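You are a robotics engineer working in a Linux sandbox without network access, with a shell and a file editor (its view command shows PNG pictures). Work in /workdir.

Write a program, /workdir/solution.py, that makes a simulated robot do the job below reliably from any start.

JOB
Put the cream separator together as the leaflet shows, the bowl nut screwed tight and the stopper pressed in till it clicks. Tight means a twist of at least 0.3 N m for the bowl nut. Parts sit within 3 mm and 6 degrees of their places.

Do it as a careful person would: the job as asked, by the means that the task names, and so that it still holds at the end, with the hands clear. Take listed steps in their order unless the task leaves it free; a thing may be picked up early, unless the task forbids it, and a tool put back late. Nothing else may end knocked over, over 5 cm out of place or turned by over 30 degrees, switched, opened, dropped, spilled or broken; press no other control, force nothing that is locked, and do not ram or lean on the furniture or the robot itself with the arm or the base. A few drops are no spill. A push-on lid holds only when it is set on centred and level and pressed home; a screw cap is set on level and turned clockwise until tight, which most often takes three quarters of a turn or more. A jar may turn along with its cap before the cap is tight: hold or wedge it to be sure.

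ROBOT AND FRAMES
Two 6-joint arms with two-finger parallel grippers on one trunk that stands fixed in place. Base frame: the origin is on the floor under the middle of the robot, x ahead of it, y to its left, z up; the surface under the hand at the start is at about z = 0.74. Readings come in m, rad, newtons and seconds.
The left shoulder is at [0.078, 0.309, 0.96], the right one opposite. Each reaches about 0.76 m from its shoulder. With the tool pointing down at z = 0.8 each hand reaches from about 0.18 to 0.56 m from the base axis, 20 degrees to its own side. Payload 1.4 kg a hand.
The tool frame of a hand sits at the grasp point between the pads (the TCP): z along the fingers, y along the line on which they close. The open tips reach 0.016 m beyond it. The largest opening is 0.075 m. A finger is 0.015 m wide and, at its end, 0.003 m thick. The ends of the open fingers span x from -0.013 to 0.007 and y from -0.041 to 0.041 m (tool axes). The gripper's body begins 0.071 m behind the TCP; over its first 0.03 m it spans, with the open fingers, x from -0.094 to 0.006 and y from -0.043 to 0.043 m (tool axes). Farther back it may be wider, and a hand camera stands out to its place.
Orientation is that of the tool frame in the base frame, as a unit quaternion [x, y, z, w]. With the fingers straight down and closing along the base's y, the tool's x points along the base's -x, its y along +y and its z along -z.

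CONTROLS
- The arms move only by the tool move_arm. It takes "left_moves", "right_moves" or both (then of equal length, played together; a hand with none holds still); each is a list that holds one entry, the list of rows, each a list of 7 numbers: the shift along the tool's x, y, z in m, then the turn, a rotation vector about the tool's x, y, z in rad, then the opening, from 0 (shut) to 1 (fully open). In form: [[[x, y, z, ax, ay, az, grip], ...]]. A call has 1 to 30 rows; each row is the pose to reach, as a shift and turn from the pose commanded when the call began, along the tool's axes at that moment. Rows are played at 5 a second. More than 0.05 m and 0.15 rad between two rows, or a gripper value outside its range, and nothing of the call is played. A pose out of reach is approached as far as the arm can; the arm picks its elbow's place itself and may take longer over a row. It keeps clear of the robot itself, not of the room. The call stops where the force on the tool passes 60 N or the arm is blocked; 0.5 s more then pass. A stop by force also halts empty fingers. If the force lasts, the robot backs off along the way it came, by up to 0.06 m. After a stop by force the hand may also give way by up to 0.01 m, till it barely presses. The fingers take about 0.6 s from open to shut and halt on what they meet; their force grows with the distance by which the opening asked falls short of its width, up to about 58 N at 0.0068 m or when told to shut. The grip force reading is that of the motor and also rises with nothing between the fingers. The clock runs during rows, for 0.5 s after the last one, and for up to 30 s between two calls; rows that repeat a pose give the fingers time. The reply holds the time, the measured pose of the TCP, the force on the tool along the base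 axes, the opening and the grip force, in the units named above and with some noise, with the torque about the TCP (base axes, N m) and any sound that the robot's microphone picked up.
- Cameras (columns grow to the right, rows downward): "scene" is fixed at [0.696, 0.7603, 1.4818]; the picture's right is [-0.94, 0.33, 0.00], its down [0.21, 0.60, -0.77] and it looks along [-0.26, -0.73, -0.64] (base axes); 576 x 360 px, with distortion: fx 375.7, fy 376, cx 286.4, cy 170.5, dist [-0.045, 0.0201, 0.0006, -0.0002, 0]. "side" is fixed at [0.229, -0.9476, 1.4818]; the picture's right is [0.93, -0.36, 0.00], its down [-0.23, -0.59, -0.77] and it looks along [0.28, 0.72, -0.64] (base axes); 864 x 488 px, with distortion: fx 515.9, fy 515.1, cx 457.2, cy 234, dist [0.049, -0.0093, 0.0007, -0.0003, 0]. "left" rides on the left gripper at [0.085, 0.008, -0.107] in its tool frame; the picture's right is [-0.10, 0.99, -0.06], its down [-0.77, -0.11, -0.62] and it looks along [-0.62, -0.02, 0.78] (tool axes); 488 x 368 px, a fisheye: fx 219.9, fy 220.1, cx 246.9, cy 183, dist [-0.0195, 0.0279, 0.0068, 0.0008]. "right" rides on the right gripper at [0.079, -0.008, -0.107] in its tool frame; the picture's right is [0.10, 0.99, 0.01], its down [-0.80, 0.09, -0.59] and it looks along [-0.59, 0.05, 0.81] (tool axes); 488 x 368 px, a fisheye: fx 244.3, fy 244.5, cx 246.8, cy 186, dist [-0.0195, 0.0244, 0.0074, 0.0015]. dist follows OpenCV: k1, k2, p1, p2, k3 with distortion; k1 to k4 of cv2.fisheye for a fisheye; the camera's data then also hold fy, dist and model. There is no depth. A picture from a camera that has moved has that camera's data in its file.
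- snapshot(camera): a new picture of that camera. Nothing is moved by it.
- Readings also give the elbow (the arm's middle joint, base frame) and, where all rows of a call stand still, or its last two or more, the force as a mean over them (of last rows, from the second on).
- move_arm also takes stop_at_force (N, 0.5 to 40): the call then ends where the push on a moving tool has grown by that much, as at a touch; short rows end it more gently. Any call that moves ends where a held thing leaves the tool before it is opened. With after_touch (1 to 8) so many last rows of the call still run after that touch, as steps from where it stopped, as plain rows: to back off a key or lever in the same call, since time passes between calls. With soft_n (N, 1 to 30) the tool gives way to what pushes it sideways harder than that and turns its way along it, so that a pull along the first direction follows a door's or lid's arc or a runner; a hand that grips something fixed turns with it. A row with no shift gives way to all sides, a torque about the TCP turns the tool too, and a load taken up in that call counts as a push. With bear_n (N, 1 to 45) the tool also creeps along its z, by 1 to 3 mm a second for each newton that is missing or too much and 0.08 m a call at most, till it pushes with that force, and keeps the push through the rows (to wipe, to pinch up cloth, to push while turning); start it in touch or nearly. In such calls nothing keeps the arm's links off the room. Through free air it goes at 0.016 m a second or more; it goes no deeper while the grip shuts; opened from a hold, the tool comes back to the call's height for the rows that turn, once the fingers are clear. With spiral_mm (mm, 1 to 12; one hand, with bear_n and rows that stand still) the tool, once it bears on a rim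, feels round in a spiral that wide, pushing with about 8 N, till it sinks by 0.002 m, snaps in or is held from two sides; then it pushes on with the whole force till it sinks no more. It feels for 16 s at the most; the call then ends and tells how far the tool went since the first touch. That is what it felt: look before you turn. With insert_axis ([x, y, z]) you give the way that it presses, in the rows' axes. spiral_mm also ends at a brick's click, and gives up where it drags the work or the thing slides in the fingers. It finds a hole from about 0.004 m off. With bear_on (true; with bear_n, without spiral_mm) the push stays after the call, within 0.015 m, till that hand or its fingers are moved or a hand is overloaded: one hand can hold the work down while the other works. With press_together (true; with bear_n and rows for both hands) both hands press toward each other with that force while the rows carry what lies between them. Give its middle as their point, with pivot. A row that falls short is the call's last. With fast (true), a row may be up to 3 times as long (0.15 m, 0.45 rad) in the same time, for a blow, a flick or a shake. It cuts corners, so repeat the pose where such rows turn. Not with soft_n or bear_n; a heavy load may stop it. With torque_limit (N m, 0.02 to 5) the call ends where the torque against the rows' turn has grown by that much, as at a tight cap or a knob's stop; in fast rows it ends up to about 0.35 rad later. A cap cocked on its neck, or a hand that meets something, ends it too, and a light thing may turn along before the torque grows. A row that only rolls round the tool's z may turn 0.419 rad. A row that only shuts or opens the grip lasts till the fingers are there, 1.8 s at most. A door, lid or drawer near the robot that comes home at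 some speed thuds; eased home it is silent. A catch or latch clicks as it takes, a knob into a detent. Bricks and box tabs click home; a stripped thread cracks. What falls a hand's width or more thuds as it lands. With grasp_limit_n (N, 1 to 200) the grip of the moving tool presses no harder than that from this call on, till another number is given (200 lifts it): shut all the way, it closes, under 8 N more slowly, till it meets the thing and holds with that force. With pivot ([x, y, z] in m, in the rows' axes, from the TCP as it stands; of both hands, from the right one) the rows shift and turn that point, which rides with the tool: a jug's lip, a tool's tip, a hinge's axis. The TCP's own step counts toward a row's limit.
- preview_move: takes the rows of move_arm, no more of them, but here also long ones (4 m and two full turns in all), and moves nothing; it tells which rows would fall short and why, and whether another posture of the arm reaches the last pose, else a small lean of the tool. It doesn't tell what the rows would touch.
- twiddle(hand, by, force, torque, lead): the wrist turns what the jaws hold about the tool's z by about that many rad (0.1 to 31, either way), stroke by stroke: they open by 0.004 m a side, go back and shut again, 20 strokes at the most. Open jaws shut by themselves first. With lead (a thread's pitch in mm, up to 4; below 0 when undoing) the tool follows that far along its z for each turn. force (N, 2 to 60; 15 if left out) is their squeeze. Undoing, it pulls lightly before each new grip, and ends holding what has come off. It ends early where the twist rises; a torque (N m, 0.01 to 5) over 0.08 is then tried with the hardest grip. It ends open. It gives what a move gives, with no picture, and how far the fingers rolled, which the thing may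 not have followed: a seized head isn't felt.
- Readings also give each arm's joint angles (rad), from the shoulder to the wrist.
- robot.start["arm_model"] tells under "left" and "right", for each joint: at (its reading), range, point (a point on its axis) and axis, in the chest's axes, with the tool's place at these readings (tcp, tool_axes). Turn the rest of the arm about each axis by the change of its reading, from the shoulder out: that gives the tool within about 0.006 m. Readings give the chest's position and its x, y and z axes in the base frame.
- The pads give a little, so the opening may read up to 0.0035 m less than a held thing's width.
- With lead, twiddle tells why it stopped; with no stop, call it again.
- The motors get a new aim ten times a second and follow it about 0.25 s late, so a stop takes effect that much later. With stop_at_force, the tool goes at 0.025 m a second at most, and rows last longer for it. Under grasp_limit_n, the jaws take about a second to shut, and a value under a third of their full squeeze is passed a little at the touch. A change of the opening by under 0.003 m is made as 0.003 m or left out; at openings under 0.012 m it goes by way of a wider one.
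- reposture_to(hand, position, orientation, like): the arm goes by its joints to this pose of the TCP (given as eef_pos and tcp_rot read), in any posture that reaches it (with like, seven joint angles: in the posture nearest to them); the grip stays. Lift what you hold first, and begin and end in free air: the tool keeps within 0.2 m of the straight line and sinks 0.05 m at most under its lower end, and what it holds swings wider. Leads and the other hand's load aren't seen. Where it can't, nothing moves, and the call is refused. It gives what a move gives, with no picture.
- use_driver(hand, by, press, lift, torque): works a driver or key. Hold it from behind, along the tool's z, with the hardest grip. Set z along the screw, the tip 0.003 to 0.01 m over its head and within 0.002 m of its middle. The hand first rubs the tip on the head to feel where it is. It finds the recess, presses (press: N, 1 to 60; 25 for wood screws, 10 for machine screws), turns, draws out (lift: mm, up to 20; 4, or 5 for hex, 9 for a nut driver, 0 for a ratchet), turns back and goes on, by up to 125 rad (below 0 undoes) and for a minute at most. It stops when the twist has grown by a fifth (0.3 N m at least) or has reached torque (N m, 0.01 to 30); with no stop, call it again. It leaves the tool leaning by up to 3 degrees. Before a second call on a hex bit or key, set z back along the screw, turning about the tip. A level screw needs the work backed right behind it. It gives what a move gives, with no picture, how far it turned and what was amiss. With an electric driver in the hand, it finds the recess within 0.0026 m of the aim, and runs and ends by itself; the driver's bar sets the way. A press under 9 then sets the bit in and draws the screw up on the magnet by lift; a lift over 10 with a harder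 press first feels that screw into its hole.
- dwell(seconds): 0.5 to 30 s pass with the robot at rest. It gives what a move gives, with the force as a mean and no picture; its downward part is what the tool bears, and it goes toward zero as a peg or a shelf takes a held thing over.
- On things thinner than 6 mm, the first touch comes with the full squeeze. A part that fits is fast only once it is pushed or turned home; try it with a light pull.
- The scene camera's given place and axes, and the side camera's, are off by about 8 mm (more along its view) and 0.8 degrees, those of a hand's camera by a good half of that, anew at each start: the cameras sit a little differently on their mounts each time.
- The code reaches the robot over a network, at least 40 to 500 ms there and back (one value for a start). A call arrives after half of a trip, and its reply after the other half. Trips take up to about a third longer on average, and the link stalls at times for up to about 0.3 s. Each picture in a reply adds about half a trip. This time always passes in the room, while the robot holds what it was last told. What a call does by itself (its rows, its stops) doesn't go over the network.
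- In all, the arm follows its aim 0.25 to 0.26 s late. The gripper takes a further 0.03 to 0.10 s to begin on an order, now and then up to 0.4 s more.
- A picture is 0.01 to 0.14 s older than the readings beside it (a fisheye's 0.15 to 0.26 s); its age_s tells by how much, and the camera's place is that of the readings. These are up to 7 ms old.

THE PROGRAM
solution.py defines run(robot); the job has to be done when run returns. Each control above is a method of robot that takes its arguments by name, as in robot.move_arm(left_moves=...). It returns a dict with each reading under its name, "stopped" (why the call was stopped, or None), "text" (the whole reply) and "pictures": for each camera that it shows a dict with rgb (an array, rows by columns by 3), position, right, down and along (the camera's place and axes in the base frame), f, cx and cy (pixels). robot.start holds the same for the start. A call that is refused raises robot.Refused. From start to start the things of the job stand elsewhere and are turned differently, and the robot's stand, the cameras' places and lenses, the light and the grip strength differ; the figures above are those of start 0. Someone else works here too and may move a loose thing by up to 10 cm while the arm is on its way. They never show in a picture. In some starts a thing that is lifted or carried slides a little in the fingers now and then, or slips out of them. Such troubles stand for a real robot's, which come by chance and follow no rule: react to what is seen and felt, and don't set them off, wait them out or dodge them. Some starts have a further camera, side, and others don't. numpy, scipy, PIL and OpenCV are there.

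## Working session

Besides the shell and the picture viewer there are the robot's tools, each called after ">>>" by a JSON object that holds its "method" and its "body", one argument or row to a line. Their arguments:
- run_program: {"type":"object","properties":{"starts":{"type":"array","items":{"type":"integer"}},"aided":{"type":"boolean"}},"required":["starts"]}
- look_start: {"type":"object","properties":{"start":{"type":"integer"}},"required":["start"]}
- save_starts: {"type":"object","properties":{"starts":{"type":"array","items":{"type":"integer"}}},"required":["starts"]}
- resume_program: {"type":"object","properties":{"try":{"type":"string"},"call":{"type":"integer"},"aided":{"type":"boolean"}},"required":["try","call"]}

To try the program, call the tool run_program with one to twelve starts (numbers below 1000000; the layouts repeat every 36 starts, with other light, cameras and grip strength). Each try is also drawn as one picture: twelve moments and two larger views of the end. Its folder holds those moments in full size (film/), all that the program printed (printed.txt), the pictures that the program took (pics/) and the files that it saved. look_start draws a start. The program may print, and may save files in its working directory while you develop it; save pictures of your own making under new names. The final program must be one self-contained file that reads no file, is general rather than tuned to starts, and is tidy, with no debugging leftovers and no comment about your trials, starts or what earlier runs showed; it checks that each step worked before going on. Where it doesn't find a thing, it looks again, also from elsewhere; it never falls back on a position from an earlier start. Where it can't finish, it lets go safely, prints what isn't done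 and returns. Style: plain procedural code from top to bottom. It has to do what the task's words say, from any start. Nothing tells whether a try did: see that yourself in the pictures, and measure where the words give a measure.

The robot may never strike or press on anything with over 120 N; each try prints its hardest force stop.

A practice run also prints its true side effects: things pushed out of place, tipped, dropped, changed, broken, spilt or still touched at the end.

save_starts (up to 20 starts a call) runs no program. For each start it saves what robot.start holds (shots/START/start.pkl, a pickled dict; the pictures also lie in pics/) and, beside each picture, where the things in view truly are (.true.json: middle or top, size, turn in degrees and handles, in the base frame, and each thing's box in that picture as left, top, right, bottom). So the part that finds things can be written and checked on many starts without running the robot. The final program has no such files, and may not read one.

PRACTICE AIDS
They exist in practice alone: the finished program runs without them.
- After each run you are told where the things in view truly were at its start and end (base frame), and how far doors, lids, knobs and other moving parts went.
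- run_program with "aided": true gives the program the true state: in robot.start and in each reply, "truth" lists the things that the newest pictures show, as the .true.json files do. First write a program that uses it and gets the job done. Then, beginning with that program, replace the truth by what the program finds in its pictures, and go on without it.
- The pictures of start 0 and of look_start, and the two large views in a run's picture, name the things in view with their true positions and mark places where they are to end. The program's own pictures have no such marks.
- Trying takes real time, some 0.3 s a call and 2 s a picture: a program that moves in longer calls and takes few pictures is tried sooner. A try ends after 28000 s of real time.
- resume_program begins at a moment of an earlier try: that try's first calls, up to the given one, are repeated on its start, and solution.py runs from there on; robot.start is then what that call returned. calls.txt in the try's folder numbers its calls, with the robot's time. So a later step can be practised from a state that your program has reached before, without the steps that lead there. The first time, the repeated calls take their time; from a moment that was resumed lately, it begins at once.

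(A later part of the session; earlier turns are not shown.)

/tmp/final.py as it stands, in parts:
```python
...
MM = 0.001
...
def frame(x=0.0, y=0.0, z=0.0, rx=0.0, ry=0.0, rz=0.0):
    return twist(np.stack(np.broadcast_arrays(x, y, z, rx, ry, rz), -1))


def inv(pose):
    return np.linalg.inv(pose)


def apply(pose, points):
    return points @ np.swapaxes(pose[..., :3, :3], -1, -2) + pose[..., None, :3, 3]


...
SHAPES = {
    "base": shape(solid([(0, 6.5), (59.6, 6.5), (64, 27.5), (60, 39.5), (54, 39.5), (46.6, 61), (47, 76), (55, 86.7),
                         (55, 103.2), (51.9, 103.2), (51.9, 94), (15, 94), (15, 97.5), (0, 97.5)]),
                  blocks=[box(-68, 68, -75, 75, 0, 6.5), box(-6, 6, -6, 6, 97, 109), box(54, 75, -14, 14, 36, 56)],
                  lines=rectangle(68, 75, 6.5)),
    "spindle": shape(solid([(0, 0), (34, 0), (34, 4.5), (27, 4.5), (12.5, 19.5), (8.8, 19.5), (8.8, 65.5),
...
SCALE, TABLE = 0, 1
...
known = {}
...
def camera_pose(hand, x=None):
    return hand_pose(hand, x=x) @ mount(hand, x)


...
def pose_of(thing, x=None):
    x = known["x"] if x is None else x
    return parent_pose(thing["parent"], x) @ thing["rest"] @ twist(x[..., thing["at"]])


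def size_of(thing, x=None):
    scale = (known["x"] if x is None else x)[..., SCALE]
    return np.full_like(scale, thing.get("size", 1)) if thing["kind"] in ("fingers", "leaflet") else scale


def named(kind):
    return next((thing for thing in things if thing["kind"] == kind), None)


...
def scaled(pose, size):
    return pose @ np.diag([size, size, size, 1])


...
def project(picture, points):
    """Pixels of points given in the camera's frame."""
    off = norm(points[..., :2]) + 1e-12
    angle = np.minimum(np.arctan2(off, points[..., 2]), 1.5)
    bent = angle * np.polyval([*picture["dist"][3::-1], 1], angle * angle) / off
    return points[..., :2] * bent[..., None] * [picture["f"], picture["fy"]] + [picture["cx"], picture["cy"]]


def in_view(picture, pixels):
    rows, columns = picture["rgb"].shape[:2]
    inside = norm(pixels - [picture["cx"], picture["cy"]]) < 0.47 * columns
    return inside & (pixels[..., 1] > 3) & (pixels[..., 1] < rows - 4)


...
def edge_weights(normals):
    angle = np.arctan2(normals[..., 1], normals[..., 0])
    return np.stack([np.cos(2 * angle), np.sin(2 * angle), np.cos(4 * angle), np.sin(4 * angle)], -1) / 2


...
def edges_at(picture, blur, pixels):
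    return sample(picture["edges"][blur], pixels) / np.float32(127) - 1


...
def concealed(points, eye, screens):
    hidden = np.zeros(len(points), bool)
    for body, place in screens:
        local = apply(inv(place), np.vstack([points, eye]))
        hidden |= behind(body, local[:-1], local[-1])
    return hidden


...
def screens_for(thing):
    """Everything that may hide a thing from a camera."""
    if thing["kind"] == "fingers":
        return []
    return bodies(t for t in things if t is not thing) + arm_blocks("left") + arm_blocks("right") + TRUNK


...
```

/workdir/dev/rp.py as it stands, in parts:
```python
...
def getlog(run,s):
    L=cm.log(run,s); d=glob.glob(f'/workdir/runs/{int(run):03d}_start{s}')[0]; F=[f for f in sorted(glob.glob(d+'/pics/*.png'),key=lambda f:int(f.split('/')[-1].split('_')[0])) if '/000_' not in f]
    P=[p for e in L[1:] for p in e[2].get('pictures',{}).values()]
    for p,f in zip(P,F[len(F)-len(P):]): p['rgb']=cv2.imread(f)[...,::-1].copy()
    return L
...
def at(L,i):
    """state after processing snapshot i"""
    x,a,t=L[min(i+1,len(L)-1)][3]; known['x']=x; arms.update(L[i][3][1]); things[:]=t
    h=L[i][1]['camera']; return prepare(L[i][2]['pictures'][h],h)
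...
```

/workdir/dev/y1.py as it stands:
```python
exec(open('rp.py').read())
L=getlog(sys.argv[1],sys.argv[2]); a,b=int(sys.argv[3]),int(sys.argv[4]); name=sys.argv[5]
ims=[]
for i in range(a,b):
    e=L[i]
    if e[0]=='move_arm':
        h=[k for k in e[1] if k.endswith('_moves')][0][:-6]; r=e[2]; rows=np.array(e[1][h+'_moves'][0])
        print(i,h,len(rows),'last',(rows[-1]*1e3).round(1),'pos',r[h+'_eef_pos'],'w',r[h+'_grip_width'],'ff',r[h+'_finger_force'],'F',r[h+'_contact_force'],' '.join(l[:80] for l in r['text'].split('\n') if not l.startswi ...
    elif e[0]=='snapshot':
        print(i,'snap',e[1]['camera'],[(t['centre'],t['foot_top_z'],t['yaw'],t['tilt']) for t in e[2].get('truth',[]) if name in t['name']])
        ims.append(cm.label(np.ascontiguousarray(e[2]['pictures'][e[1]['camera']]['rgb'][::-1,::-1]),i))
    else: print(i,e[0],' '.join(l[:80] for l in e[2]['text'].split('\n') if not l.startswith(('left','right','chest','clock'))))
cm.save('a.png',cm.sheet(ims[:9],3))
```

```bash
cd /workdir/dev; n=$(grep -n "HOME nut" ../runs/028_start144/out.txt | cut -d: -f1); tail -n +$n ../runs/028_start144/out.txt | cut -c1-200 | head -130
```

```text
491 HOME nut
491 axis
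491 choose milk spout 0.13 right 53.4 40 0 False
494   look right []
494 pick milk spout right 0.5397915525561017 [-1.1  2.6 -2.7 -3.   4.  -7.3]
499   look right []
499  down 0.47881977664726577 [-0.5 -0.7  0.8 -1.4 -2.1  0.7]
500  shut 0.002 0.0033
503  hold 0.47093881909115226 [ 1.3  0.1 -1.2  0.6  3.   9.1] 0.0019 T(391 -467 769 yaw -104 tilt 0)
507  hold 0.45602934482602675 [  1.2   0.3  -1.9  -0.6 -12.   13.8] 0.0019 T(561 -49 930 yaw 105 tilt 1)
507   above -2.5 2.9 87.7 lean 0.6 turn -0.2 T(561 -49 930 yaw 105 tilt 1) 
512   look left [('milk sp', 0.52), ('nut', 0.31)]
512   other 1.2 0.5 13.0 lean 0.2 turn -0.5 T(563 -44 855 yaw 106 tilt 1) 
514   entry -0.3 0.7 9.5 lean 0.2 turn 0.1  F[0.3, 0.8, -0.8] M[-0.05, 0.06, 0.01]  
515   lowered 0.5 0.8 -1.0 lean 0.1 turn 0.1  F[-1.5, -0.9, -0.8] M[-0.01, 0.04, -0.06]  
520   look right [('milk sp', 0.56), ('hood', 0.44), ('nut', 0.59)]
521   look left [('milk sp', 0.56), ('hood', 0.4), ('nut', 0.43)]
521   released 0.56 -0.7 1.0 -1.5 lean 0.2 turn -0.9 T(563 -45 842 yaw 106 tilt 0) 
521 HOME milk spout
521 axis [-0.5 -0.6]
521 choose cream spout 0.032 left -53.4 45 0 [391.5 -99.2]
524   look left [('milk sp', 0.57)]
524 pick cream spout left 0.5410849399530592 [-0.9  0.9 -1.  -4.3  0.5  4. ]
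527   look left [('milk sp', 0.5)]
527  down 0.5017913862745281 [ 1.  -1.2  0.9  5.5  2.3 -2.5]
528  shut 0.0014 0.0033
531  hold 0.4685064757777666 [ -2.2  -0.   -1.5 -21.3   5.  -24.1] 0.0014 T(704 270 768 yaw 158 tilt 1)
535  hold 0.4132561102960089 [ -0.9   0.   -1.1 -13.8 -15.9 -32.7] 0.0014 T(391 -97 760 yaw -148 tilt 3)
543   look left [('milk sp', 0.61)]
544   look right []
544   released 0.54 116.0 -135.6 -138.5 lean 0.1 turn -34.3 T(394 -97 740 yaw -147 tilt 0) 
544 choose cream spout 0.18 right 53.4 35 0 False
548   look right []
548 pick cream spout right 0.593282848636778 [ 2.9 -1.3  0.9  5.9  3.1  1.5]
553   look right []
553  down 0.48112664043173603 [-1.2  0.1 -0.1 -3.3 -3.7 -0.8]
554  shut 0.0019 0.0033
557  hold 0.4912776916463533 [ 1.6  0.1  0.1 -2.4  9.6 13.3] 0.0019 T(391 -99 771 yaw -149 tilt 1)
560  hold 0.46973694407318606 [ 1.5  0.1  0.2 -4.8  8.5 17.6] 0.0019 T(562 -44 930 yaw -114 tilt 1)
560   above -0.6 -1.4 52.1 lean 0.6 turn -0.3 T(562 -44 930 yaw -114 tilt 1) 
565   look left [('cream s', 0.43), ('milk sp', 0.51)]
565   other -0.2 -0.6 13.3 lean 0.1 turn 0.2 T(563 -45 892 yaw -113 tilt 0) 
568   entry 0.3 -0.3 8.9 lean 0.2 turn -0.2  F[0.5, 0.5, 0.6] M[0.06, 0.03, 0.02]  
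569 TROUBLE the right arm was stopped in row 6 (right hand): the force on the tool passed its limit at 60 N (the readings are from after the stop); the commanded pose is now the measured one
574  hold 0.49145767869257045 [  1.8   0.1   0.4  -6.5 -29.7  18.5] 0.0017 T(562 -45 921 yaw -114 tilt 2)
574   above 1.5 -0.4 47.5 lean 1.8 turn -0.1 T(562 -45 921 yaw -114 tilt 2) 
577   look left [('cream s', 0.37), ('milk sp', 0.42)]
577   other -0.6 0.3 19.1 lean 0.1 turn 0.1 T(564 -43 896 yaw -114 tilt 1) 
579   entry -0.3 -0.3 9.4 lean 0.1 turn 0.1  F[1.0, 0.5, 0.8] M[0.03, 0.03, 0.01]  stops so far: 1, the hardest at 60 N
580   lowered -3.5 2.6 5.1 lean 0.8 turn 0.1  F[0.9, 1.9, 1.6] M[0.04, -0.08, -0.02]  stops so far: 1, the hardest at 60 N
581   lowered -3.4 2.6 4.8 lean 0.8 turn 0.1  F[2.7, 1.4, 3.8] M[-0.01, -0.18, -0.06]  stops so far: 1, the hardest at 60 N
581 WIGGLE 0
584  hold 0.4626245708576955 [  1.8   0.2   0.3  -3.4 -36.5  21.7] 0.0017 T(565 -44 883 yaw -114 tilt 1)
585   look left [('cream s', 0.46), ('milk sp', 0.42)]
585   relook -1.0 1.0 6.0 lean 0.4 turn -0.2 T(565 -44 883 yaw -114 tilt 1) 
586   lowered -1.0 0.1 0.3 lean 0.2 turn 0.1  F[-0.8, -0.9, 0.5] M[0.06, -0.01, 0.03]  stops so far: 1, the hardest at 60 N
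592   look right [('cream s', 0.6), ('milk sp', 0.16), ('nut', 0.49)]
593   look left [('cream s', 0.36), ('milk sp', 0.17), ('nut', 0.32)]
593   released 0.60 -1.1 3.7 5.1 lean 4.7 turn -2.1 T(569 -47 873 yaw -121 tilt 5) 
593 choose cream spout 0.122 right 53.4 50 0 False
596   look right [('cream s', 0.52), ('milk sp', 0.15), ('nut', 0.6)]
596 pick cream spout right 0.5244699050938713 [-1.1  0.8  0.5 -3.3  3.1 -2.9]
599   look right [('cream s', 0.43), ('milk sp', 0.14), ('nut', 0.26)]
599  down 0.42827583658430773 [-1.6  0.4 -2.2 -0.1 -5.3 -0.2]
601  shut 0.0024 0.0033
604  hold 0.40362942441815686 [ -0.2   0.1  -0.6   9.3  41.7 -24.4] 0.0026 T(565 -51 925 yaw -124 tilt 2)
607 WIDE 0.4531174123511237 0.42711531928428714
607  hold 0.312494767138706 [ -0.2   0.2  -0.5   7.4  35.9 -30.8] 0.0026 T(561 -47 923 yaw -122 tilt 3)
607   above -0.6 -0.5 49.9 lean 0.4 turn 0.4 T(561 -47 923 yaw -122 tilt 3) 
610   look left [('cream s', 0.33), ('milk sp', 0.17)]
610   other 0.5 -0.4 15.2 lean 0.3 turn -0.4 T(561 -47 890 yaw -122 tilt 3) 
612   entry 0.4 0.4 10.3 lean 0.1 turn -0.0  F[-1.7, -0.2, 0.3] M[0.05, -0.01, -0.03]  stops so far: 1, the hardest at 60 N
613   lowered -4.2 2.0 9.7 lean 1.6 turn -0.1  F[0.4, -0.9, 1.3] M[-0.06, 0.12, 0.03]  stops so far: 1, the hardest at 60 N
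614   lowered -4.8 2.5 9.6 lean 1.7 turn -0.1  F[-0.9, -0.9, 2.7] M[-0.07, 0.14, 0.0]  stops so far: 1, the hardest at 60 N
614 WIGGLE 0
617 WIDE 0.4990545022192649 0.46031982930615917
617  hold 0.34417551877190683 [ -0.3   0.3  -0.2   7.2  42.7 -26.6] 0.0026 T(562 -46 884 yaw -122 tilt 3)
618   look left [('cream s', 0.2), ('milk sp', 0.22), ('nut', 0.3)]
618   relook -1.3 -0.2 10.1 lean 0.5 turn -0.1 T(562 -46 884 yaw -122 tilt 3) 
619   lowered -3.5 3.2 9.4 lean 1.2 turn 0.1  F[0.8, 1.0, 2.5] M[-0.06, 0.14, -0.01]  stops so far: 1, the hardest at 60 N
620   lowered -4.1 3.0 9.3 lean 1.2 turn 0.3  F[-0.3, 0.7, 3.4] M[-0.07, 0.12, 0.02]  stops so far: 1, the hardest at 60 N
620 WIGGLE 0.002
623   lowered -0.9 2.3 9.4 lean 0.8 turn -0.1  F[-2.4, -1.4, -1.2] M[0.0, 0.03, 0.04]  stops so far: 1, the hardest at 60 N
624   lowered -3.1 2.7 9.1 lean 1.4 turn 0.2  F[-0.6, -0.4, 1.8] M[-0.02, 0.17, 0.02]  stops so far: 1, the hardest at 60 N
624 WIGGLE 0.004
627   lowered -1.8 1.7 8.6 lean 0.9 turn 0.1  F[-5.0, -2.5, 0.1] M[-0.06, 0.06, -0.01]  stops so far: 1, the hardest at 60 N
628   lowered -2.1 1.7 8.2 lean 1.0 turn 0.1  F[-1.5, -0.5, 2.0] M[-0.05, 0.14, 0.0]  stops so far: 1, the hardest at 60 N
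628 WIGGLE 0
631  hold 0.41287098788375387 [ -1.4   0.4  -1.5  25.3 -10.9 -23.9] 0.0026 T(562 -46 885 yaw -121 tilt 3)
632   look left [('cream s', 0.34), ('milk sp', 0.23)]
632   relook 0.0 0.1 12.4 lean 3.0 turn -0.7 T(562 -46 885 yaw -121 tilt 3) 
633   lowered -3.1 1.7 8.6 lean 1.3 turn 0.1  F[-0.9, 0.0, 1.8] M[-0.06, 0.08, -0.02]  stops so far: 1, the hardest at 60 N
634   lowered -3.2 1.7 8.4 lean 1.3 turn 0.2  F[-1.7, -0.7, 2.3] M[-0.03, 0.11, -0.02]  stops so far: 1, the hardest at 60 N
634 WIGGLE 0.006
637   lowered -1.6 1.9 7.8 lean 1.0 turn -0.2  F[-0.5, 0.8, 0.4] M[-0.12, 0.14, 0.0]  stops so far: 1, the hardest at 60 N
638   lowered -2.5 2.5 7.6 lean 1.1 turn -0.2  F[-1.5, -1.2, 1.7] M[-0.06, 0.12, -0.01]  stops so far: 1, the hardest at 60 N
638 WIGGLE 0.009
642   lowered 0.3 0.8 0.9 lean 0.2 turn -0.2  F[0.8, 0.8, -0.5] M[0.01, -0.01, 0.02]  stops so far: 1, the hardest at 60 N
647   look right [('cream s', 0.49), ('milk sp', 0.47), ('nut', 0.56)]
648   look left [('cream s', 0.47), ('milk sp', 0.49), ('nut', 0.42)]
648   released 0.49 2.0 -0.4 0.2 lean 0.4 turn 0.4 T(563 -47 880 yaw -121 tilt 0) 
648 HOME cream spout
648 axis [-1.  -0.2] [-0.7 -1. ]
648 choose float chamber 0.109 left 53.4 50 8 False
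651   look left [('milk sp', 0.53)]
651 pick float chamber left 0.49711653091859775 [-6.4 -0.4 -2.1  1.2 -4.7 -2. ]
655   look left []
655  down 0.4382616384656216 [ 0.5  0.1 -1.1  0.2  2.2 -0.4]
656  shut 0.0032 0.0033
659  hold 0.39931985070773474 [ 1.6  0.1  0.7  3.  11.7  5.7] 0.0032 T(650 108 766 yaw -101 tilt 0)
663  hold 0.4272683683580476 [  1.7   0.2  -1.2  22.7 -24.4  15.7] 0.0032 T(560 -40 930 yaw -97 tilt 1)
663   above -2.9 4.6 27.7 lean 2.0 turn 6.2 T(560 -40 930 yaw -97 tilt 1) 
668   look right [('cream s', 0.46), ('milk sp', 0.41), ('float c', 0.36)]
668   other -0.4 0.4 14.3 lean 0.8 turn 7.6 T(564 -45 916 yaw -96 tilt 1) 
672   entry 0.1 0.2 9.1 lean 0.2 turn 7.4  F[1.9, -0.9, -0.1] M[0.04, -0.02, 0.0]  stops so far: 1, the hardest at 60 N
673   lowered -0.5 -0.9 1.2 lean 0.1 turn 7.4  F[-1.0, 1.0, -0.6] M[0.08, 0.01, -0.01]  stops so far: 1, the hardest at 60 N
678   look left [('cream s', 0.62), ('float c', 0.5)]
679   look right [('cream s', 0.71), ('milk sp', 0.47), ('float c', 0.43)]
679   released 0.50 -0.6 -2.5 0.3 lean 0.2 turn 7.4 T(563 -49 905 yaw -95 tilt 0) 
679 HOME float chamber
682   look left [('cream s', 0.61), ('milk sp', 0.35), ('float c', 0.59)]
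682   check milk spout 0.1 1.3 -1.2 lean 0.1 turn -7.2 T(563 -46 842 yaw 22 tilt 0) 
686   look right [('cream s', 0.63), ('float c', 0.45)]
686   check cream spout 1.9 -0.4 0.1 lean 0.1 turn -7.7 T(563 -47 880 yaw -121 tilt 0) 
686 best hold milk spout 0.26649553680243315 left 35.0
689   look left [('cream s', 0.58), ('milk sp', 0.33), ('float c', 0.58)]
689 pick milk spout left 0.32675523529708467 [ 1.6 -0.1 -0.4 -1.2 -3.  -3.3]
692   look left [('cream s', 0.73), ('milk sp', 0.24)]
692  down 0.23615055482450664 [-0.4  0.6 -1.  -6.4  0.8  2.2]
693  shut 0.0 0.0145
```

```bash
cd /workdir/dev; python y1.py 28 144 559 594 spout | cut -c1-330
```

```text
559 snap right [([0.553, -0.009, 0.867], [0.842, 0.892], 106.0, 0), ([0.547, -0.079, 0.947], [0.93, 0.964], -114.0, 1)]
560 right 7 last [ 12.6   2.8  18.9   6.3  -1.  -17.2   0. ] pos [0.522, -0.0151, 0.9419] w 0.0019 ff 58.4 F [6.4, 3.7, 0.8] 
561 right 4 last [ 8.1  1.5 12.3 -9.4  5.4  0.1  0. ] pos [0.5215, -0.0141, 0.929] w 0.0019 ff 58.1 F [1.2, -0.2, 1.4] 
562 left 13 last [ -15.9 -349.5   28.1  375.7 -655.2  501.1  177.6] pos [0.4253, 0.055, 1.0023] w 0.0134 ff 0.0 F [0.7, 1.6, 0.7] 
563 dwell 
564 snap left [([0.553, -0.009, 0.867], [0.842, 0.892], 106.0, 0), ([0.548, -0.08, 0.908], [0.892, 0.923], -113.0, 0)]
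565 right 5 last [ 3.3 -4.3  1.5  5.2  0.9 12.2  0. ] pos [0.524, -0.0157, 0.9277] w 0.0019 ff 58.5 F [-0.5, -0.1, -0.2] 
566 right 3 last [ 1.4 -0.2  0.5  2.3  4.4  0.4  0. ] pos [0.5225, -0.0173, 0.9264] w 0.0019 ff 58.1 F [-1.2, -1.3, -1.1] 
567 right 4 last [-2.   4.   1.6 -2.  -2.2 -8.9  0. ] pos [0.5219, -0.0144, 0.9249] w 0.0019 ff 58.4 F [0.5, 0.5, 0.6] 
568 right 6 last [ 5.5  0.1  7.9  0.8 -0.3 -8.   0. ] pos [0.5182, -0.0133, 0.9205] w 0.0019 ff 57.9 F [1.5, 0.5, 0.5] stops so far: 1, the hardest at 60 N stopped in row 6 (right hand): the force on the tool passed its limit at 60 N (t
569 right 5 last [-0.  0. -0.  0. -0.  0.  0.] pos [0.5183, -0.0133, 0.9204] w 0.0019 ff 58.2 F [2.0, 0.2, 0.1] stops so far: 1, the hardest at 60 N
570 right 8 last [-24.9  -4.2 -37.3   3.4   0.9   5.3   0. ] pos [0.5176, -0.0161, 0.962] w 0.0017 ff 57.6 F [-1.7, -1.4, -2.1] stops so far: 1, the hardest at 60 N
571 right 3 last [ -8.3  -2.5  -4.5  28.1 -22.4 -13.9   0. ] pos [0.5205, -0.0153, 0.9643] w 0.0017 ff 57.9 F [0.4, 0.7, -0.1] stops so far: 1, the hardest at 60 N
572 dwell stops so far: 1, the hardest at 60 N
573 snap right [([0.549, -0.009, 0.867], [0.842, 0.892], 111.0, 0), ([0.547, -0.08, 0.941], [0.921, 0.96], -114.0, 2)]
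574 right 7 last [14.   1.9 22.6 -0.2 41.4 -5.2  0. ] pos [0.5218, -0.0126, 0.9412] w 0.0017 ff 58.2 F [1.1, 0.2, 0.1] stops so far: 1, the hardest at 60 N
575 right 4 last [ 5.2  1.2  8.  -7.9  6.2 -1.8  0. ] pos [0.5221, -0.0119, 0.9349] w 0.0017 ff 57.6 F [0.0, 0.2, -0.6] stops so far: 1, the hardest at 60 N
576 snap left [([0.549, -0.009, 0.867], [0.842, 0.892], 111.0, 0), ([0.549, -0.078, 0.913], [0.896, 0.93], -114.0, 1)]
577 right 5 last [ 2.8  0.4  3.7  3.  -6.3  2.4  0. ] pos [0.5209, -0.013, 0.9284] w 0.0019 ff 58.3 F [-0.3, 0.0, -1.0] stops so far: 1, the hardest at 60 N
578 right 3 last [ 2.8  0.1  5.1 -3.8  4.5  1.   0. ] pos [0.5215, -0.0119, 0.9252] w 0.0019 ff 58.1 F [1.0, 0.5, 0.8] stops so far: 1, the hardest at 60 N
579 right 6 last [ 7.2 -4.   7.2  4.2  1.1  8.   0. ] pos [0.5263, -0.0123, 0.9207] w 0.0017 ff 58.2 F [0.9, 1.9, 1.6] stops so far: 1, the hardest at 60 N
580 right 4 last [ 1.6  0.1  2.5 -0.  -0.  -0.   0. ] pos [0.5261, -0.0122, 0.9204] w 0.0017 ff 57.8 F [2.7, 1.4, 3.8] stops so far: 1, the hardest at 60 N
581 right 6 last [ -9.4  -0.7 -12.8   3.8  -9.1  -2.8   0. ] pos [0.524, -0.0149, 0.9227] w 0.0017 ff 58.3 F [-1.5, -0.2, -0.9] stops so far: 1, the hardest at 60 N
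582 dwell stops so far: 1, the hardest at 60 N
583 snap right [([0.549, -0.009, 0.867], [0.842, 0.892], 111.0, 0), ([0.55, -0.079, 0.9], [0.883, 0.917], -114.0, 1)]
584 snap left [([0.549, -0.009, 0.867], [0.842, 0.892], 111.0, 0), ([0.55, -0.079, 0.9], [0.883, 0.917], -114.0, 1)]
585 right 6 last [  6.8   5.1  10.   -6.7  17.3 -10.9   0. ] pos [0.5219, -0.0124, 0.9167] w 0.0017 ff 58.3 F [-0.8, -0.9, 0.5] stops so far: 1, the hardest at 60 N
586 right 2 last [-2.8 -0.5 -0.8  3.9 -5.3 -4.   0. ] pos [0.5305, -0.0113, 0.9203] w 0.002 ff 58.2 F [-2.8, -2.6, 1.2] stops so far: 1, the hardest at 60 N
587 right 2 last [  0.    0.    0.   -0.   -0.   -0.  177.6] pos [0.527, -0.0112, 0.9201] w 0.0129 ff 0.1 F [-0.4, -0.1, 0.2] stops so far: 1, the hardest at 60 N
588 right 7 last [-19.4  -8.2 -27.2  14.3 -11.4  -4.3 177.6] pos [0.5302, -0.0136, 0.9513] w 0.0129 ff 0.0 F [-10.3, -6.0, -3.1] stops so far: 1, the hardest at 60 N
589 dwell stops so far: 1, the hardest at 60 N
590 dwell stops so far: 1, the hardest at 60 N
591 snap right [([0.596, -0.026, 0.869], [0.833, 0.904], 26.0, 8), ([0.549, -0.08, 0.898], [0.873, 0.922], -121.0, 5)]
592 snap left [([0.596, -0.026, 0.869], [0.833, 0.904], 26.0, 8), ([0.549, -0.08, 0.898], [0.873, 0.922], -121.0, 5)]
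593 right 8 last [ -13.7   -2.3    5.6  239.8 -285.6  400.4  177.5] pos [0.5414, -0.002, 0.9532] w 0.0129 ff 0.1 F [2.2, 1.4, 0.4] stops so far: 1, the hardest at 60 N
```

View /workdir/pics/a.png

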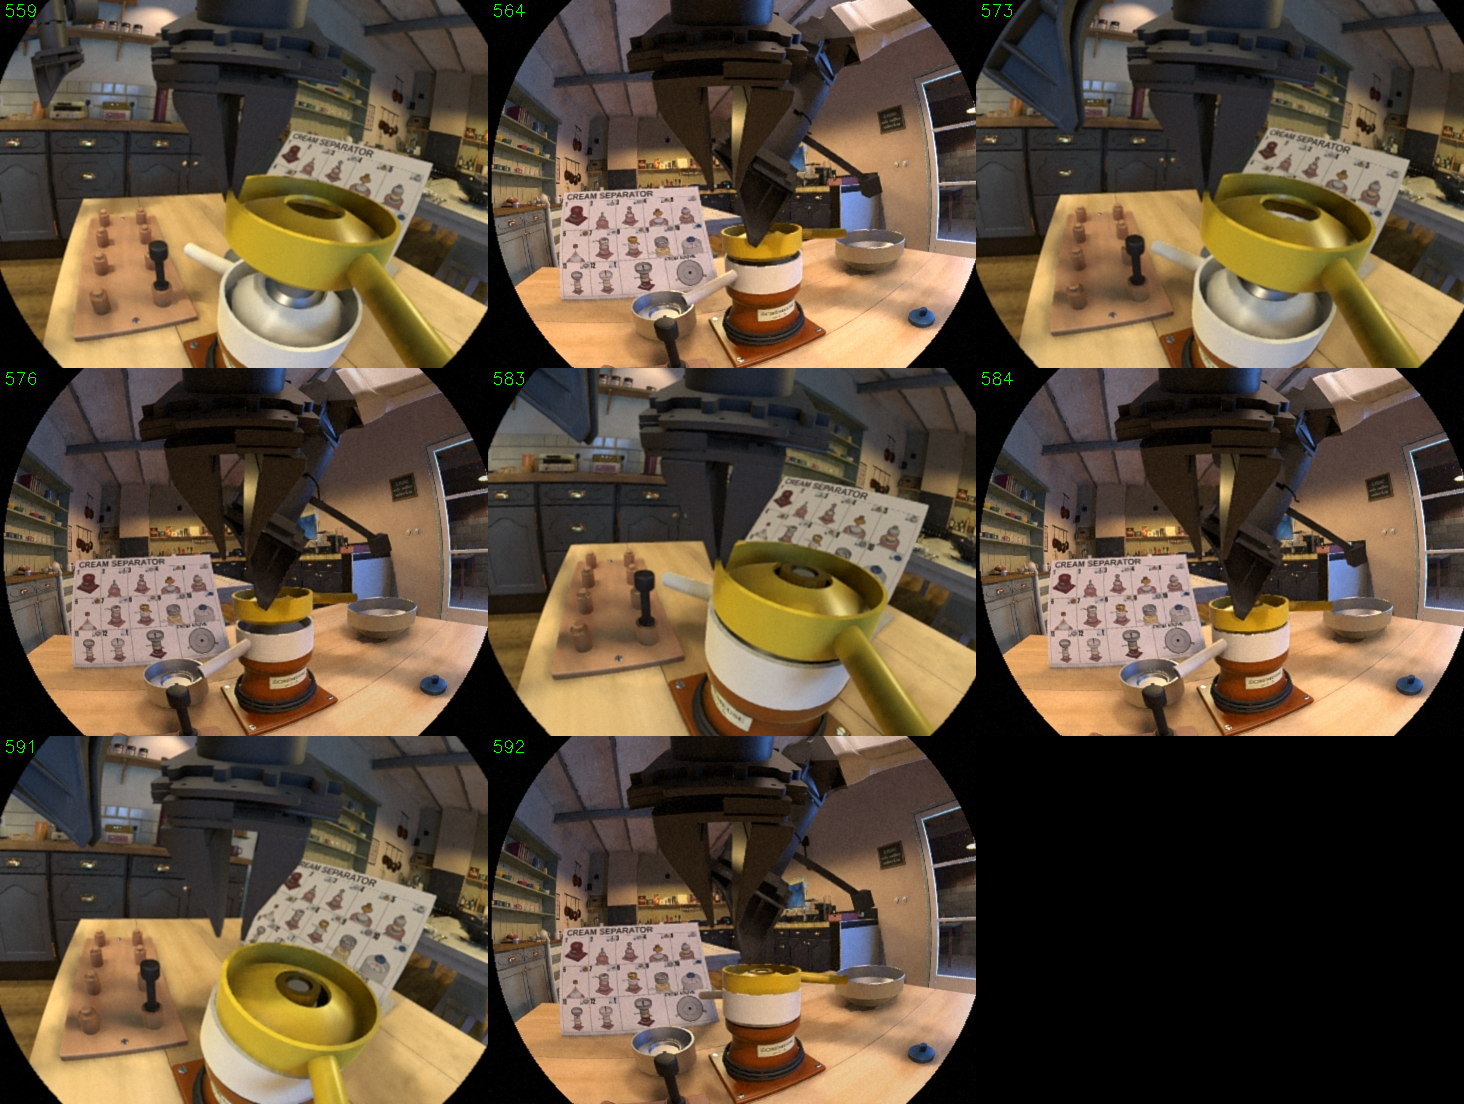

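```bash
cd /workdir/dev; cat src/b_see.py; cat ed.py s.sh
```

```text
# ---------------------------------------------------------------- seeing

BLURS = (4.0, 2.0, 1.0)
SHARP = 0.1


def project(picture, points):
    """Pixels of points given in the camera's frame."""
    off = norm(points[..., :2]) + 1e-12
    angle = np.minimum(np.arctan2(off, points[..., 2]), 1.5)
    bent = angle * np.polyval([*picture["dist"][3::-1], 1], angle * angle) / off
    return points[..., :2] * bent[..., None] * [picture["f"], picture["fy"]] + [picture["cx"], picture["cy"]]


def in_view(picture, pixels):
    rows, columns = picture["rgb"].shape[:2]
    inside = norm(pixels - [picture["cx"], picture["cy"]]) < 0.47 * columns
    return inside & (pixels[..., 1] > 3) & (pixels[..., 1] < rows - 4)


def sample(image, pixels, how=cv2.INTER_LINEAR):
    return cv2.remap(image, pixels.astype(np.float32), None, how, borderMode=cv2.BORDER_REPLICATE)


def edge_field(image):
    """Strength of the edges times the cosine and sine of twice and four times their direction."""
    gx, gy = cv2.Sobel(image, -1, 1, 0) / 8, cv2.Sobel(image, -1, 0, 1) / 8
    xx, xy, yy = (gx * gx).mean(2), (gx * gy).mean(2), (gy * gy).mean(2)
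    power = xx + yy + 1e-6
    c, s = (xx - yy) / power, 2 * xy / power
    return np.dstack([c, s, c * c - s * s, 2 * c * s]) * (power / (power + 9))[..., None]


def edge_weights(normals):
    angle = np.arctan2(normals[..., 1], normals[..., 0])
    return np.stack([np.cos(2 * angle), np.sin(2 * angle), np.cos(4 * angle), np.sin(4 * angle)], -1) / 2


def prepare(picture, hand):
    image = cv2.GaussianBlur(np.sqrt(picture["rgb"].astype(np.float32) + 12) * 22, (0, 0), 0.6)
    field = edge_field(image)
    edges = {blur: np.uint8(cv2.GaussianBlur(field, (0, 0), blur) * 127 + 127.5) for blur in (*BLURS, SHARP)}
    return dict(picture, hand=hand, image=image, edges=edges, arms={name: dict(arm) for name, arm in arms.items()})


def edges_at(picture, blur, pixels):
    return sample(picture["edges"][blur], pixels) / np.float32(127) - 1


def behind(body, points, eye):
    """Which of the points a solid or block hides from the eye, all in its own frame."""
    ray = eye - points
    if "planes" in body:
        depth = points @ body["planes"][:, :3].T + body["planes"][:, 3] - 0.0012
        rate = ray @ body["planes"][:, :3].T + 1e-12
        enter = np.where(rate < 0, -depth / rate, 0).max(1)
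        leave = np.where(rate > 0, -depth / rate, 1).min(1)
        return (np.maximum(enter, 0) < leave) & (enter < 0.9)
    hidden = np.zeros(len(points), bool)
    radius, height = body["profile"].max(0)
    near = norm(np.cross(unit(ray), eye - [0, 0, height / 2])) < np.hypot(radius, height / 2)
    if near.any():
        points, length, ray = points[near], norm(ray[near])[:, None], unit(ray[near])
        r, z = body["profile"][:-1].T
        dr, dz = np.diff(body["profile"], axis=0).T
        dz = np.where(abs(dz) < 1e-6, 1e-6, dz)
        e, f = r + dr / dz * (points[:, 2:] - z), dr / dz * ray[:, 2:]
        a = (ray[:, :2] ** 2).sum(1)[:, None] - f * f + 1e-15
        b = (points[:, :2] * ray[:, :2]).sum(1)[:, None] - e * f
        root = b * b - a * ((points[:, :2] ** 2).sum(1)[:, None] - e * e)
        along = (np.sqrt(np.maximum(root, 0)) * [[[1]], [[-1]]] - b) / a
        share = (points[:, 2:] + along * ray[:, 2:] - z) / dz
        hidden[near] = ((root > 0) & (along > 0.0004) & (along < length) & (abs(share - 0.5) <= 0.5)).any((0, 2))
    return hidden


def concealed(points, eye, screens):
    hidden = np.zeros(len(points), bool)
    for body, place in screens:
        local = apply(inv(place), np.vstack([points, eye]))
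        hidden |= behind(body, local[:-1], local[-1])
    return hidden


def outline(kind, eye, step):
    """Points on a shape's edges and contours as seen from the eye, and their directions, in its own frame."""
    form, points, tangents, probes = SHAPES[kind], [], [], []
    for body in form["solids"]:
        x, y, z = apply(inv(body["place"]), eye[None])[0]
        rows = []
        for (r0, z0), (r1, z1) in zip(body["profile"], body["profile"][1:]):
            if r0 > 0:
                count = int(np.clip(2 * np.pi * r0 / step, 10, 80))
                rows += [(r0, z0, k * 2 * np.pi / count, 0, 0, 1) for k in range(count)]
            if z1 - z0 > 0.002:
                grazing = (r0 + (r1 - r0) / (z1 - z0) * (z - z0)) / (np.hypot(x, y) + 1e-9)
                count = int(np.clip(np.hypot(r1 - r0, z1 - z0) / step * 0.8, 1, 20)) * (abs(grazing) < 0.98)
                for share, side in itertools.product((np.arange(count) + 0.5) / max(count, 1), (1, -1)):
                    rows.append((r0 + share * (r1 - r0), z0 + share * (z1 - z0),
                                 np.arctan2(y, x) + side * np.arccos(grazing), r1 - r0, z1 - z0, 0))
        r, z, angle, dr, dz, round_ = np.array(rows).T
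        c, s, out = np.cos(angle), np.sin(angle), 1.01 - 0.01 * round_
        points.append(apply(body["place"], np.c_[r * c, r * s, z]))
        probes.append(apply(body["place"], np.c_[r * c * out, r * s * out, z]))
        tangents.append(np.c_[dr * c - round_ * s, dr * s + round_ * c, dz] @ body["place"][:3, :3].T)
    for start, end in form["lines"]:
        count = int(np.clip(norm(end - start) / step, 2, 30))
        points.append(start + np.outer((np.arange(count) + 0.5) / count, end - start))
        probes.append(points[-1])
        tangents.append(np.tile(end - start, (count, 1)))
    shown = ~concealed(np.vstack(probes), eye, [(body, body["place"]) for body in form["solids"]])
    return np.vstack(points)[shown], unit(np.vstack(tangents))[shown]


def screens_for(thing):
    """Everything that may hide a thing from a camera."""
    if thing["kind"] == "fingers":
        return []
    return bodies(t for t in things if t is not thing) + arm_blocks("left") + arm_blocks("right") + TRUNK


def visible_outline(picture, kind, camera, pose, screens):
    eye = (inv(pose) @ camera)[:3, 3]
    points, tangents = outline(kind, eye, 2.5 * norm(eye) / picture["f"])
    pixels = project(picture, apply(inv(camera) @ pose, points))
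    shown = in_view(picture, pixels)
    if shown.any():
        shown[shown] = ~concealed(apply(pose, points[shown]), camera[:3, 3], screens)
    apart = np.unique(pixels[shown] // 1.5 @ [1, 1j], return_index=True)[1]
    return points[shown][apart], tangents[shown][apart], shown.mean()


def trace(picture, relative, points, tangents):
    """Pixels and normals of outline points, and how the pixels move with the thing's pose and size."""
    moved = np.stack([points, points + 1e-5 * tangents, *(points + 1e-5 * axis for axis in np.eye(3))])
    pixels = project(picture, apply(relative, moved))
    rates = (pixels[1:] - pixels[0]).transpose(1, 2, 0) / 1e-5
    normals = unit(rates[:, ::-1, 0] * [-1, 1])
    shift = rates[..., 1:]
    return pixels[0], normals, np.dstack([shift, np.cross(points[:, None], shift), shift @ points[..., None]])


def nearest_edges(picture, pixels, normals, reach):
    """Distance in pixels along each normal to the likeliest edge, and a weight for its strength."""
    steps = np.arange(-np.ceil(2 * reach) - 1, np.ceil(2 * reach) + 1.1, 0.5)
    across = pixels[:, None] + steps[:, None] * normals[:, None]
    along = (normals[:, ::-1] * [1, -1])[:, None]
    colour = sum(sample(picture["image"], across + k * along, cv2.INTER_CUBIC) for k in (-1, 0, 1)) / 3
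    slope = np.sqrt(((colour[:, 2:] - colour[:, :-2]) ** 2).mean(2))
    before, here, after = slope[:, :-2], slope[:, 1:-1], slope[:, 2:]
    strength = np.where((here >= before) & (here > after) & (here > 2), here / (here + 5), 0)
    best = np.arange(len(pixels)), (strength * np.exp(-0.5 * (steps[2:-2] / reach) ** 2)).argmax(1)
    offset = steps[2:-2] + 0.25 * (before - after) / np.minimum(before - 2 * here + after, -1e-6)
    return np.where(strength[best] > 0, offset[best], 0), strength[best]


def guesses(picture, pixels, normals, rates, doubt):
    """A few changes of pose, within the doubt, that bring an outline onto edges; searched from coarse to fine."""
    rng = np.random.default_rng(0)
    some = rng.permutation(len(pixels))[:160]
    pixels, weights, rates = pixels[some], edge_weights(normals[some]).astype(np.float32), rates[some]
    across = np.einsum("ni,nij->nj", normals[some], rates)
    metric, tight = across.T @ across / len(some), np.linalg.inv(doubt)
    extent = np.sqrt(np.trace(metric @ doubt))
    kept, spread = np.zeros((1, 7)), 2 * doubt
    for blur in [b for b in BLURS if b < 0.6 * extent or b == 1.0]:
        count = 12000 if blur == 4.0 and extent > 10 else 1500
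        tries = kept[rng.integers(len(kept), size=count)] + rng.normal(size=(count, 7)) @ np.linalg.cholesky(spread).T
        tries[:len(kept)] = kept
        found = edges_at(picture, blur, pixels + (tries @ rates.reshape(-1, 7).T).reshape(count, -1, 2))
        score = found.reshape(count, -1) @ weights.ravel() * np.exp(-0.01 * ((tries @ tight) * tries).sum(1))
        kept, enough = [], 0.75 * score.max()
        while len(kept) < (3 if blur == 1.0 else 8) and (not kept or score.max() > abs(enough)):
            kept.append(tries[score.argmax()])
            score[(((tries - kept[-1]) @ metric) * (tries - kept[-1])).sum(1) < 1.5 * blur ** 2] = -np.inf
        kept, spread = np.array(kept), np.linalg.inv(tight + 3 * metric / blur ** 2)
    return kept


def fit_outline(picture, relative, points, tangents, change, doubt, reaches):
    """Draws an outline onto the nearest edges. Gives the change of pose, its information and the match."""
    tight = np.linalg.inv(doubt)
    for reach in reaches:
        pixels, normals, rates = trace(picture, scaled(relative @ twist(change[:6]), 1 + change[6]), points, tangents)
        offset, strength = nearest_edges(picture, pixels, normals, reach)
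        across, step = np.einsum("ni,nij->nj", normals, rates), np.zeros(7)
        for _ in range(3):
            miss = offset - across @ step
            weight = strength / (1 + (miss / (0.45 * reach)) ** 2) * min(1.5, 200 / len(points))
            information = across.T @ (across * weight[:, None])
            step = np.linalg.solve(information + tight, across.T @ (weight * offset) - tight @ change)
        change = change + step
    aligned = (edges_at(picture, SHARP, pixels[None])[0] * edge_weights(normals)).sum(1)
    return change, information, np.mean(np.maximum(aligned, 0) * (strength > 0) * np.exp(-miss ** 2))


def measure(picture, thing):
    """Looks for a thing near its expected place in a picture; None if too little of it is in view."""
    hand, x = picture["hand"], known["x"]
    camera, pose, screens = camera_pose(hand), scaled(pose_of(thing), size_of(thing)), screens_for(thing)
    points, tangents, share = visible_outline(picture, thing["kind"], camera, pose, screens)
    if len(points) < 15 or share < 0.15:
        return None
    varied = np.vstack([x, x + 1e-6 * np.eye(len(x))])
    seen, sizes = inv(camera_pose(hand, varied)) @ pose_of(thing, varied), size_of(thing, varied)
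    slope = np.c_[untwist(inv(seen[0]) @ seen[1:]), sizes[1:] / sizes[0] - 1].T / 1e-6
    slope[:3] /= sizes[0]
    flaw = np.r_[np.full(3, 0.0001 + 0.0008 * norm(seen[0, :3, 3])), np.full(3, 0.004), 0.003]
    doubt = slope @ known["P"] @ slope.T + np.diag(flaw ** 2)
    relative, tight = inv(camera) @ pose, np.linalg.inv(doubt)
    fits = [fit_outline(picture, relative, points, tangents, guess, doubt, (2.0, 1.3, 1.0))
            for guess in guesses(picture, *trace(picture, relative, points, tangents), doubt)]
    change = max(fits, key=lambda fit: fit[2] * np.exp(-0.01 * fit[0] @ tight @ fit[0]))[0]
    points, tangents, share = visible_outline(picture, thing["kind"], camera, pose @ twist(change[:6]), screens)
    if len(points) < 15:
        return None
    change, information, match = fit_outline(picture, relative, points, tangents, change, doubt, (1.3, 1.0, 1.0))
    return {"change": change, "information": information, "match": match, "share": share, "count": len(points),
            "surprise": change @ tight @ change, "slope": slope, "tight": tight}


def believe(seen):
    gain = known["P"] @ seen["slope"].T @ seen["tight"]
    learnt = np.linalg.inv(seen["tight"]) - np.linalg.inv(seen["tight"] + seen["information"])
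    known["x"] = known["x"] + gain @ seen["change"]
    known["P"] = known["P"] - gain @ learnt @ gain.T
    known["P"] = (known["P"] + known["P"].T) / 2


def convincing(seen):
    return seen is not None and seen["match"] > 0.2 and seen["surprise"] < 30
def sub(f,a,b):
    f='/workdir/dev/src/'+f; s=open(f).read(); assert s.count(a)==1,(f,s.count(a),a); open(f,'w').write(s.replace(a,b))
def fn(f,name,text):
    """replace a top-level function"""
    f='/workdir/dev/src/'+f; s=open(f).read(); a=s.index('\ndef %s('%name)+1; b=s.find('\n\n\n',a); b=len(s)-1 if b<0 else b
    open(f,'w').write(s[:a]+text.strip('\n')+s[b:] if text else s[:a]+s[b+3:])
for d in ../runs/$1_start*; do echo "== $d home $(grep -c HOME $d/out.txt) wiggles $(grep -c WIGGLE $d/out.txt) $(tail -1 $d/out.txt | cut -c1-16)"; grep "TROUBLE\|LOST\|INSPECTED\|COCKED\|Error\|twists\|heard\|best hold.*spout\|SLID\|RESPIN" $d/out.txt | cut -c1-150 | head -${2:-12}; grep -v "^Trying" $d/printed.txt | tail -2; done
```

```bash
cd /workdir/dev; cp -r src src_028; cat > y2.py <<'E'
exec(open('rp.py').read())
import re
def pipe_votes(picture, kind, poses, screens,blur=1.0):
    sides = np.array([(0, y, z) for y in (-7, 7) for z in range(8, 72, 3)]) * MM
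    poses = scaled(poses, known["x"][SCALE]) @ SHAPES[kind]["solids"][1]["place"]
    camera = camera_pose(picture["hand"])
    eye=(inv(poses)@camera)[:,:3,3]
    poses=poses@frame(rz=np.arctan2(eye[:,1],eye[:,0]))
    pixels, ahead = (project(picture, apply(inv(camera) @ poses, sides + [0, 0, k])) for k in (0, MM))
    hidden = concealed(apply(poses, sides).reshape(-1, 3), camera[:3, 3], screens)
    aligned = (edges_at(picture, blur, pixels) * edge_weights((ahead - pixels)[..., ::-1] * [1, -1])).sum(2)
    vis=in_view(picture, pixels) & ~hidden.reshape(aligned.shape)
    aligned *= vis
    return aligned.reshape(len(poses), 2, -1).mean(2),vis.mean(1)
for d in sorted(glob.glob('/workdir/runs/02[678]_start*'))+sorted(glob.glob('/workdir/runs/02[01]_start*')):
    run,s=re.findall(r'(\d+)_start(\d+)',d)[0]
    try: O=[l.split() for l in open(d+'/out.txt') if ' check ' in l]
    except: continue
    if not O: continue
    L=getlog(run,s); o=[]
    for l in O[:4]:
        i=int(l[0])-1; p=at(L,i); t=named(l[2]+' spout'); ang=np.arange(-np.pi,np.pi,0.01)
        scr=screens_for(t)+[(SHAPES[t['kind']]['solids'][0],scaled(pose_of(t),size_of(t)))]
        v,vis=pipe_votes(p,t['kind'],pose_of(t)@frame(rz=ang),scr)
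        m=v.min(1); near=abs(ang)<.03; far=abs(ang)>.25; a=v.mean(1)
        o.append('%s %.2f/%.2f %.2f/%.2f v%.1f'%(l[2][0],m[near].max(),m[far].max(),a[near].max(),a[far].max(),vis[near].mean()))
    print(run,s,' | '.join(o))
E
python y2.py
```

```text
026 112 m 0.59/0.20 0.60/0.27 v1.0 | c 0.77/0.06 0.79/0.46 v1.0 | m 0.62/0.11 0.63/0.25 v1.0 | c 0.73/0.05 0.76/0.46 v1.0
026 120 m 0.80/0.11 0.81/0.35 v1.0 | c 0.62/0.11 0.68/0.44 v1.0 | m 0.80/0.13 0.80/0.37 v1.0 | c 0.70/0.11 0.73/0.45 v1.0
026 121 m 0.78/0.36 0.81/0.37 v1.0 | c 0.71/0.28 0.72/0.39 v1.0
026 122 m 0.80/0.15 0.83/0.36 v1.0 | c 0.55/0.27 0.59/0.28 v1.0
026 123 m 0.83/0.16 0.85/0.39 v1.0 | c 0.58/0.19 0.59/0.26 v1.0 | m 0.83/0.19 0.85/0.39 v1.0 | c 0.58/0.19 0.58/0.25 v1.0
026 124 m 0.81/0.09 0.84/0.17 v1.0 | c 0.77/0.37 0.78/0.60 v1.0
026 125 m 0.72/0.14 0.74/0.25 v1.0 | c 0.71/0.06 0.75/0.43 v1.0
026 126 m 0.77/0.14 0.79/0.19 v1.0 | c 0.67/0.32 0.69/0.55 v1.0 | m 0.78/0.25 0.79/0.27 v1.0 | c 0.65/0.36 0.67/0.56 v1.0
027 130 m 0.80/0.29 0.82/0.43 v1.0 | c 0.69/0.18 0.73/0.32 v1.0 | m 0.79/0.28 0.80/0.42 v1.0 | c 0.67/0.15 0.72/0.32 v1.0
027 131 m 0.67/0.21 0.67/0.22 v1.0 | c 0.73/0.24 0.74/0.53 v1.0
028 130 m 0.70/0.08 0.78/0.20 v1.0 | c 0.71/0.41 0.75/0.45 v1.0 | m 0.70/0.13 0.78/0.18 v1.0 | c 0.66/0.37 0.70/0.47 v1.0
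028 134 m 0.80/0.13 0.81/0.32 v1.0 | c 0.72/0.36 0.75/0.61 v1.0
028 135 m 0.79/0.13 0.84/0.26 v1.0 | c 0.73/0.16 0.76/0.42 v1.0
028 144 m 0.02/0.73 0.04/0.79 v1.0 | c 0.72/0.07 0.75/0.24 v1.0 | m 0.01/0.68 0.03/0.78 v1.0 | c 0.72/0.08 0.74/0.23 v1.0
028 162 m 0.84/0.25 0.84/0.28 v1.0 | c 0.79/0.24 0.79/0.42 v1.0 | m 0.85/0.27 0.85/0.29 v1.0 | c 0.77/0.18 0.79/0.44 v1.0
028 163 m 0.77/0.14 0.82/0.18 v1.0 | c 0.69/0.20 0.72/0.43 v1.0 | m 0.75/0.08 0.81/0.11 v1.0 | c 0.71/0.15 0.73/0.46 v1.0
028 164 m 0.68/0.13 0.72/0.32 v1.0 | c 0.70/0.30 0.74/0.39 v1.0 | m 0.67/0.17 0.73/0.33 v1.0 | c 0.64/0.15 0.70/0.27 v1.0
020 108 m 0.78/0.19 0.79/0.49 v1.0 | c 0.65/0.25 0.66/0.34 v1.0 | m 0.78/0.18 0.79/0.50 v1.0 | c 0.63/0.22 0.65/0.32 v1.0
020 114 m 0.65/0.19 0.67/0.27 v1.0 | c 0.66/0.28 0.67/0.48 v1.0 | m 0.70/0.15 0.71/0.28 v1.0 | c 0.68/0.21 0.70/0.30 v1.0
020 118 m 0.83/0.30 0.83/0.39 v1.0 | c 0.70/0.33 0.71/0.41 v1.0
021 109 m 0.78/0.15 0.80/0.23 v1.0 | c 0.66/0.19 0.66/0.48 v1.0
021 110 m 0.80/0.33 0.83/0.43 v1.0 | c 0.57/0.27 0.61/0.39 v1.0 | m 0.82/0.34 0.84/0.45 v1.0 | c 0.64/0.24 0.65/0.55 v1.0
021 111 m 0.72/0.19 0.76/0.42 v1.0 | c 0.58/0.37 0.60/0.60 v1.0
021 115 m 0.78/0.19 0.82/0.34 v1.0 | c 0.69/0.23 0.71/0.56 v1.0 | m 0.78/0.15 0.81/0.33 v1.0 | c 0.69/0.19 0.70/0.53 v1.0
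021 116 m 0.65/0.14 0.67/0.28 v1.0 | c 0.71/0.12 0.74/0.42 v1.0 | m 0.64/0.15 0.66/0.27 v1.0 | c 0.70/0.11 0.73/0.44 v1.0
021 119 m 0.78/0.18 0.81/0.26 v1.0 | c 0.76/0.07 0.79/0.48 v1.0
```

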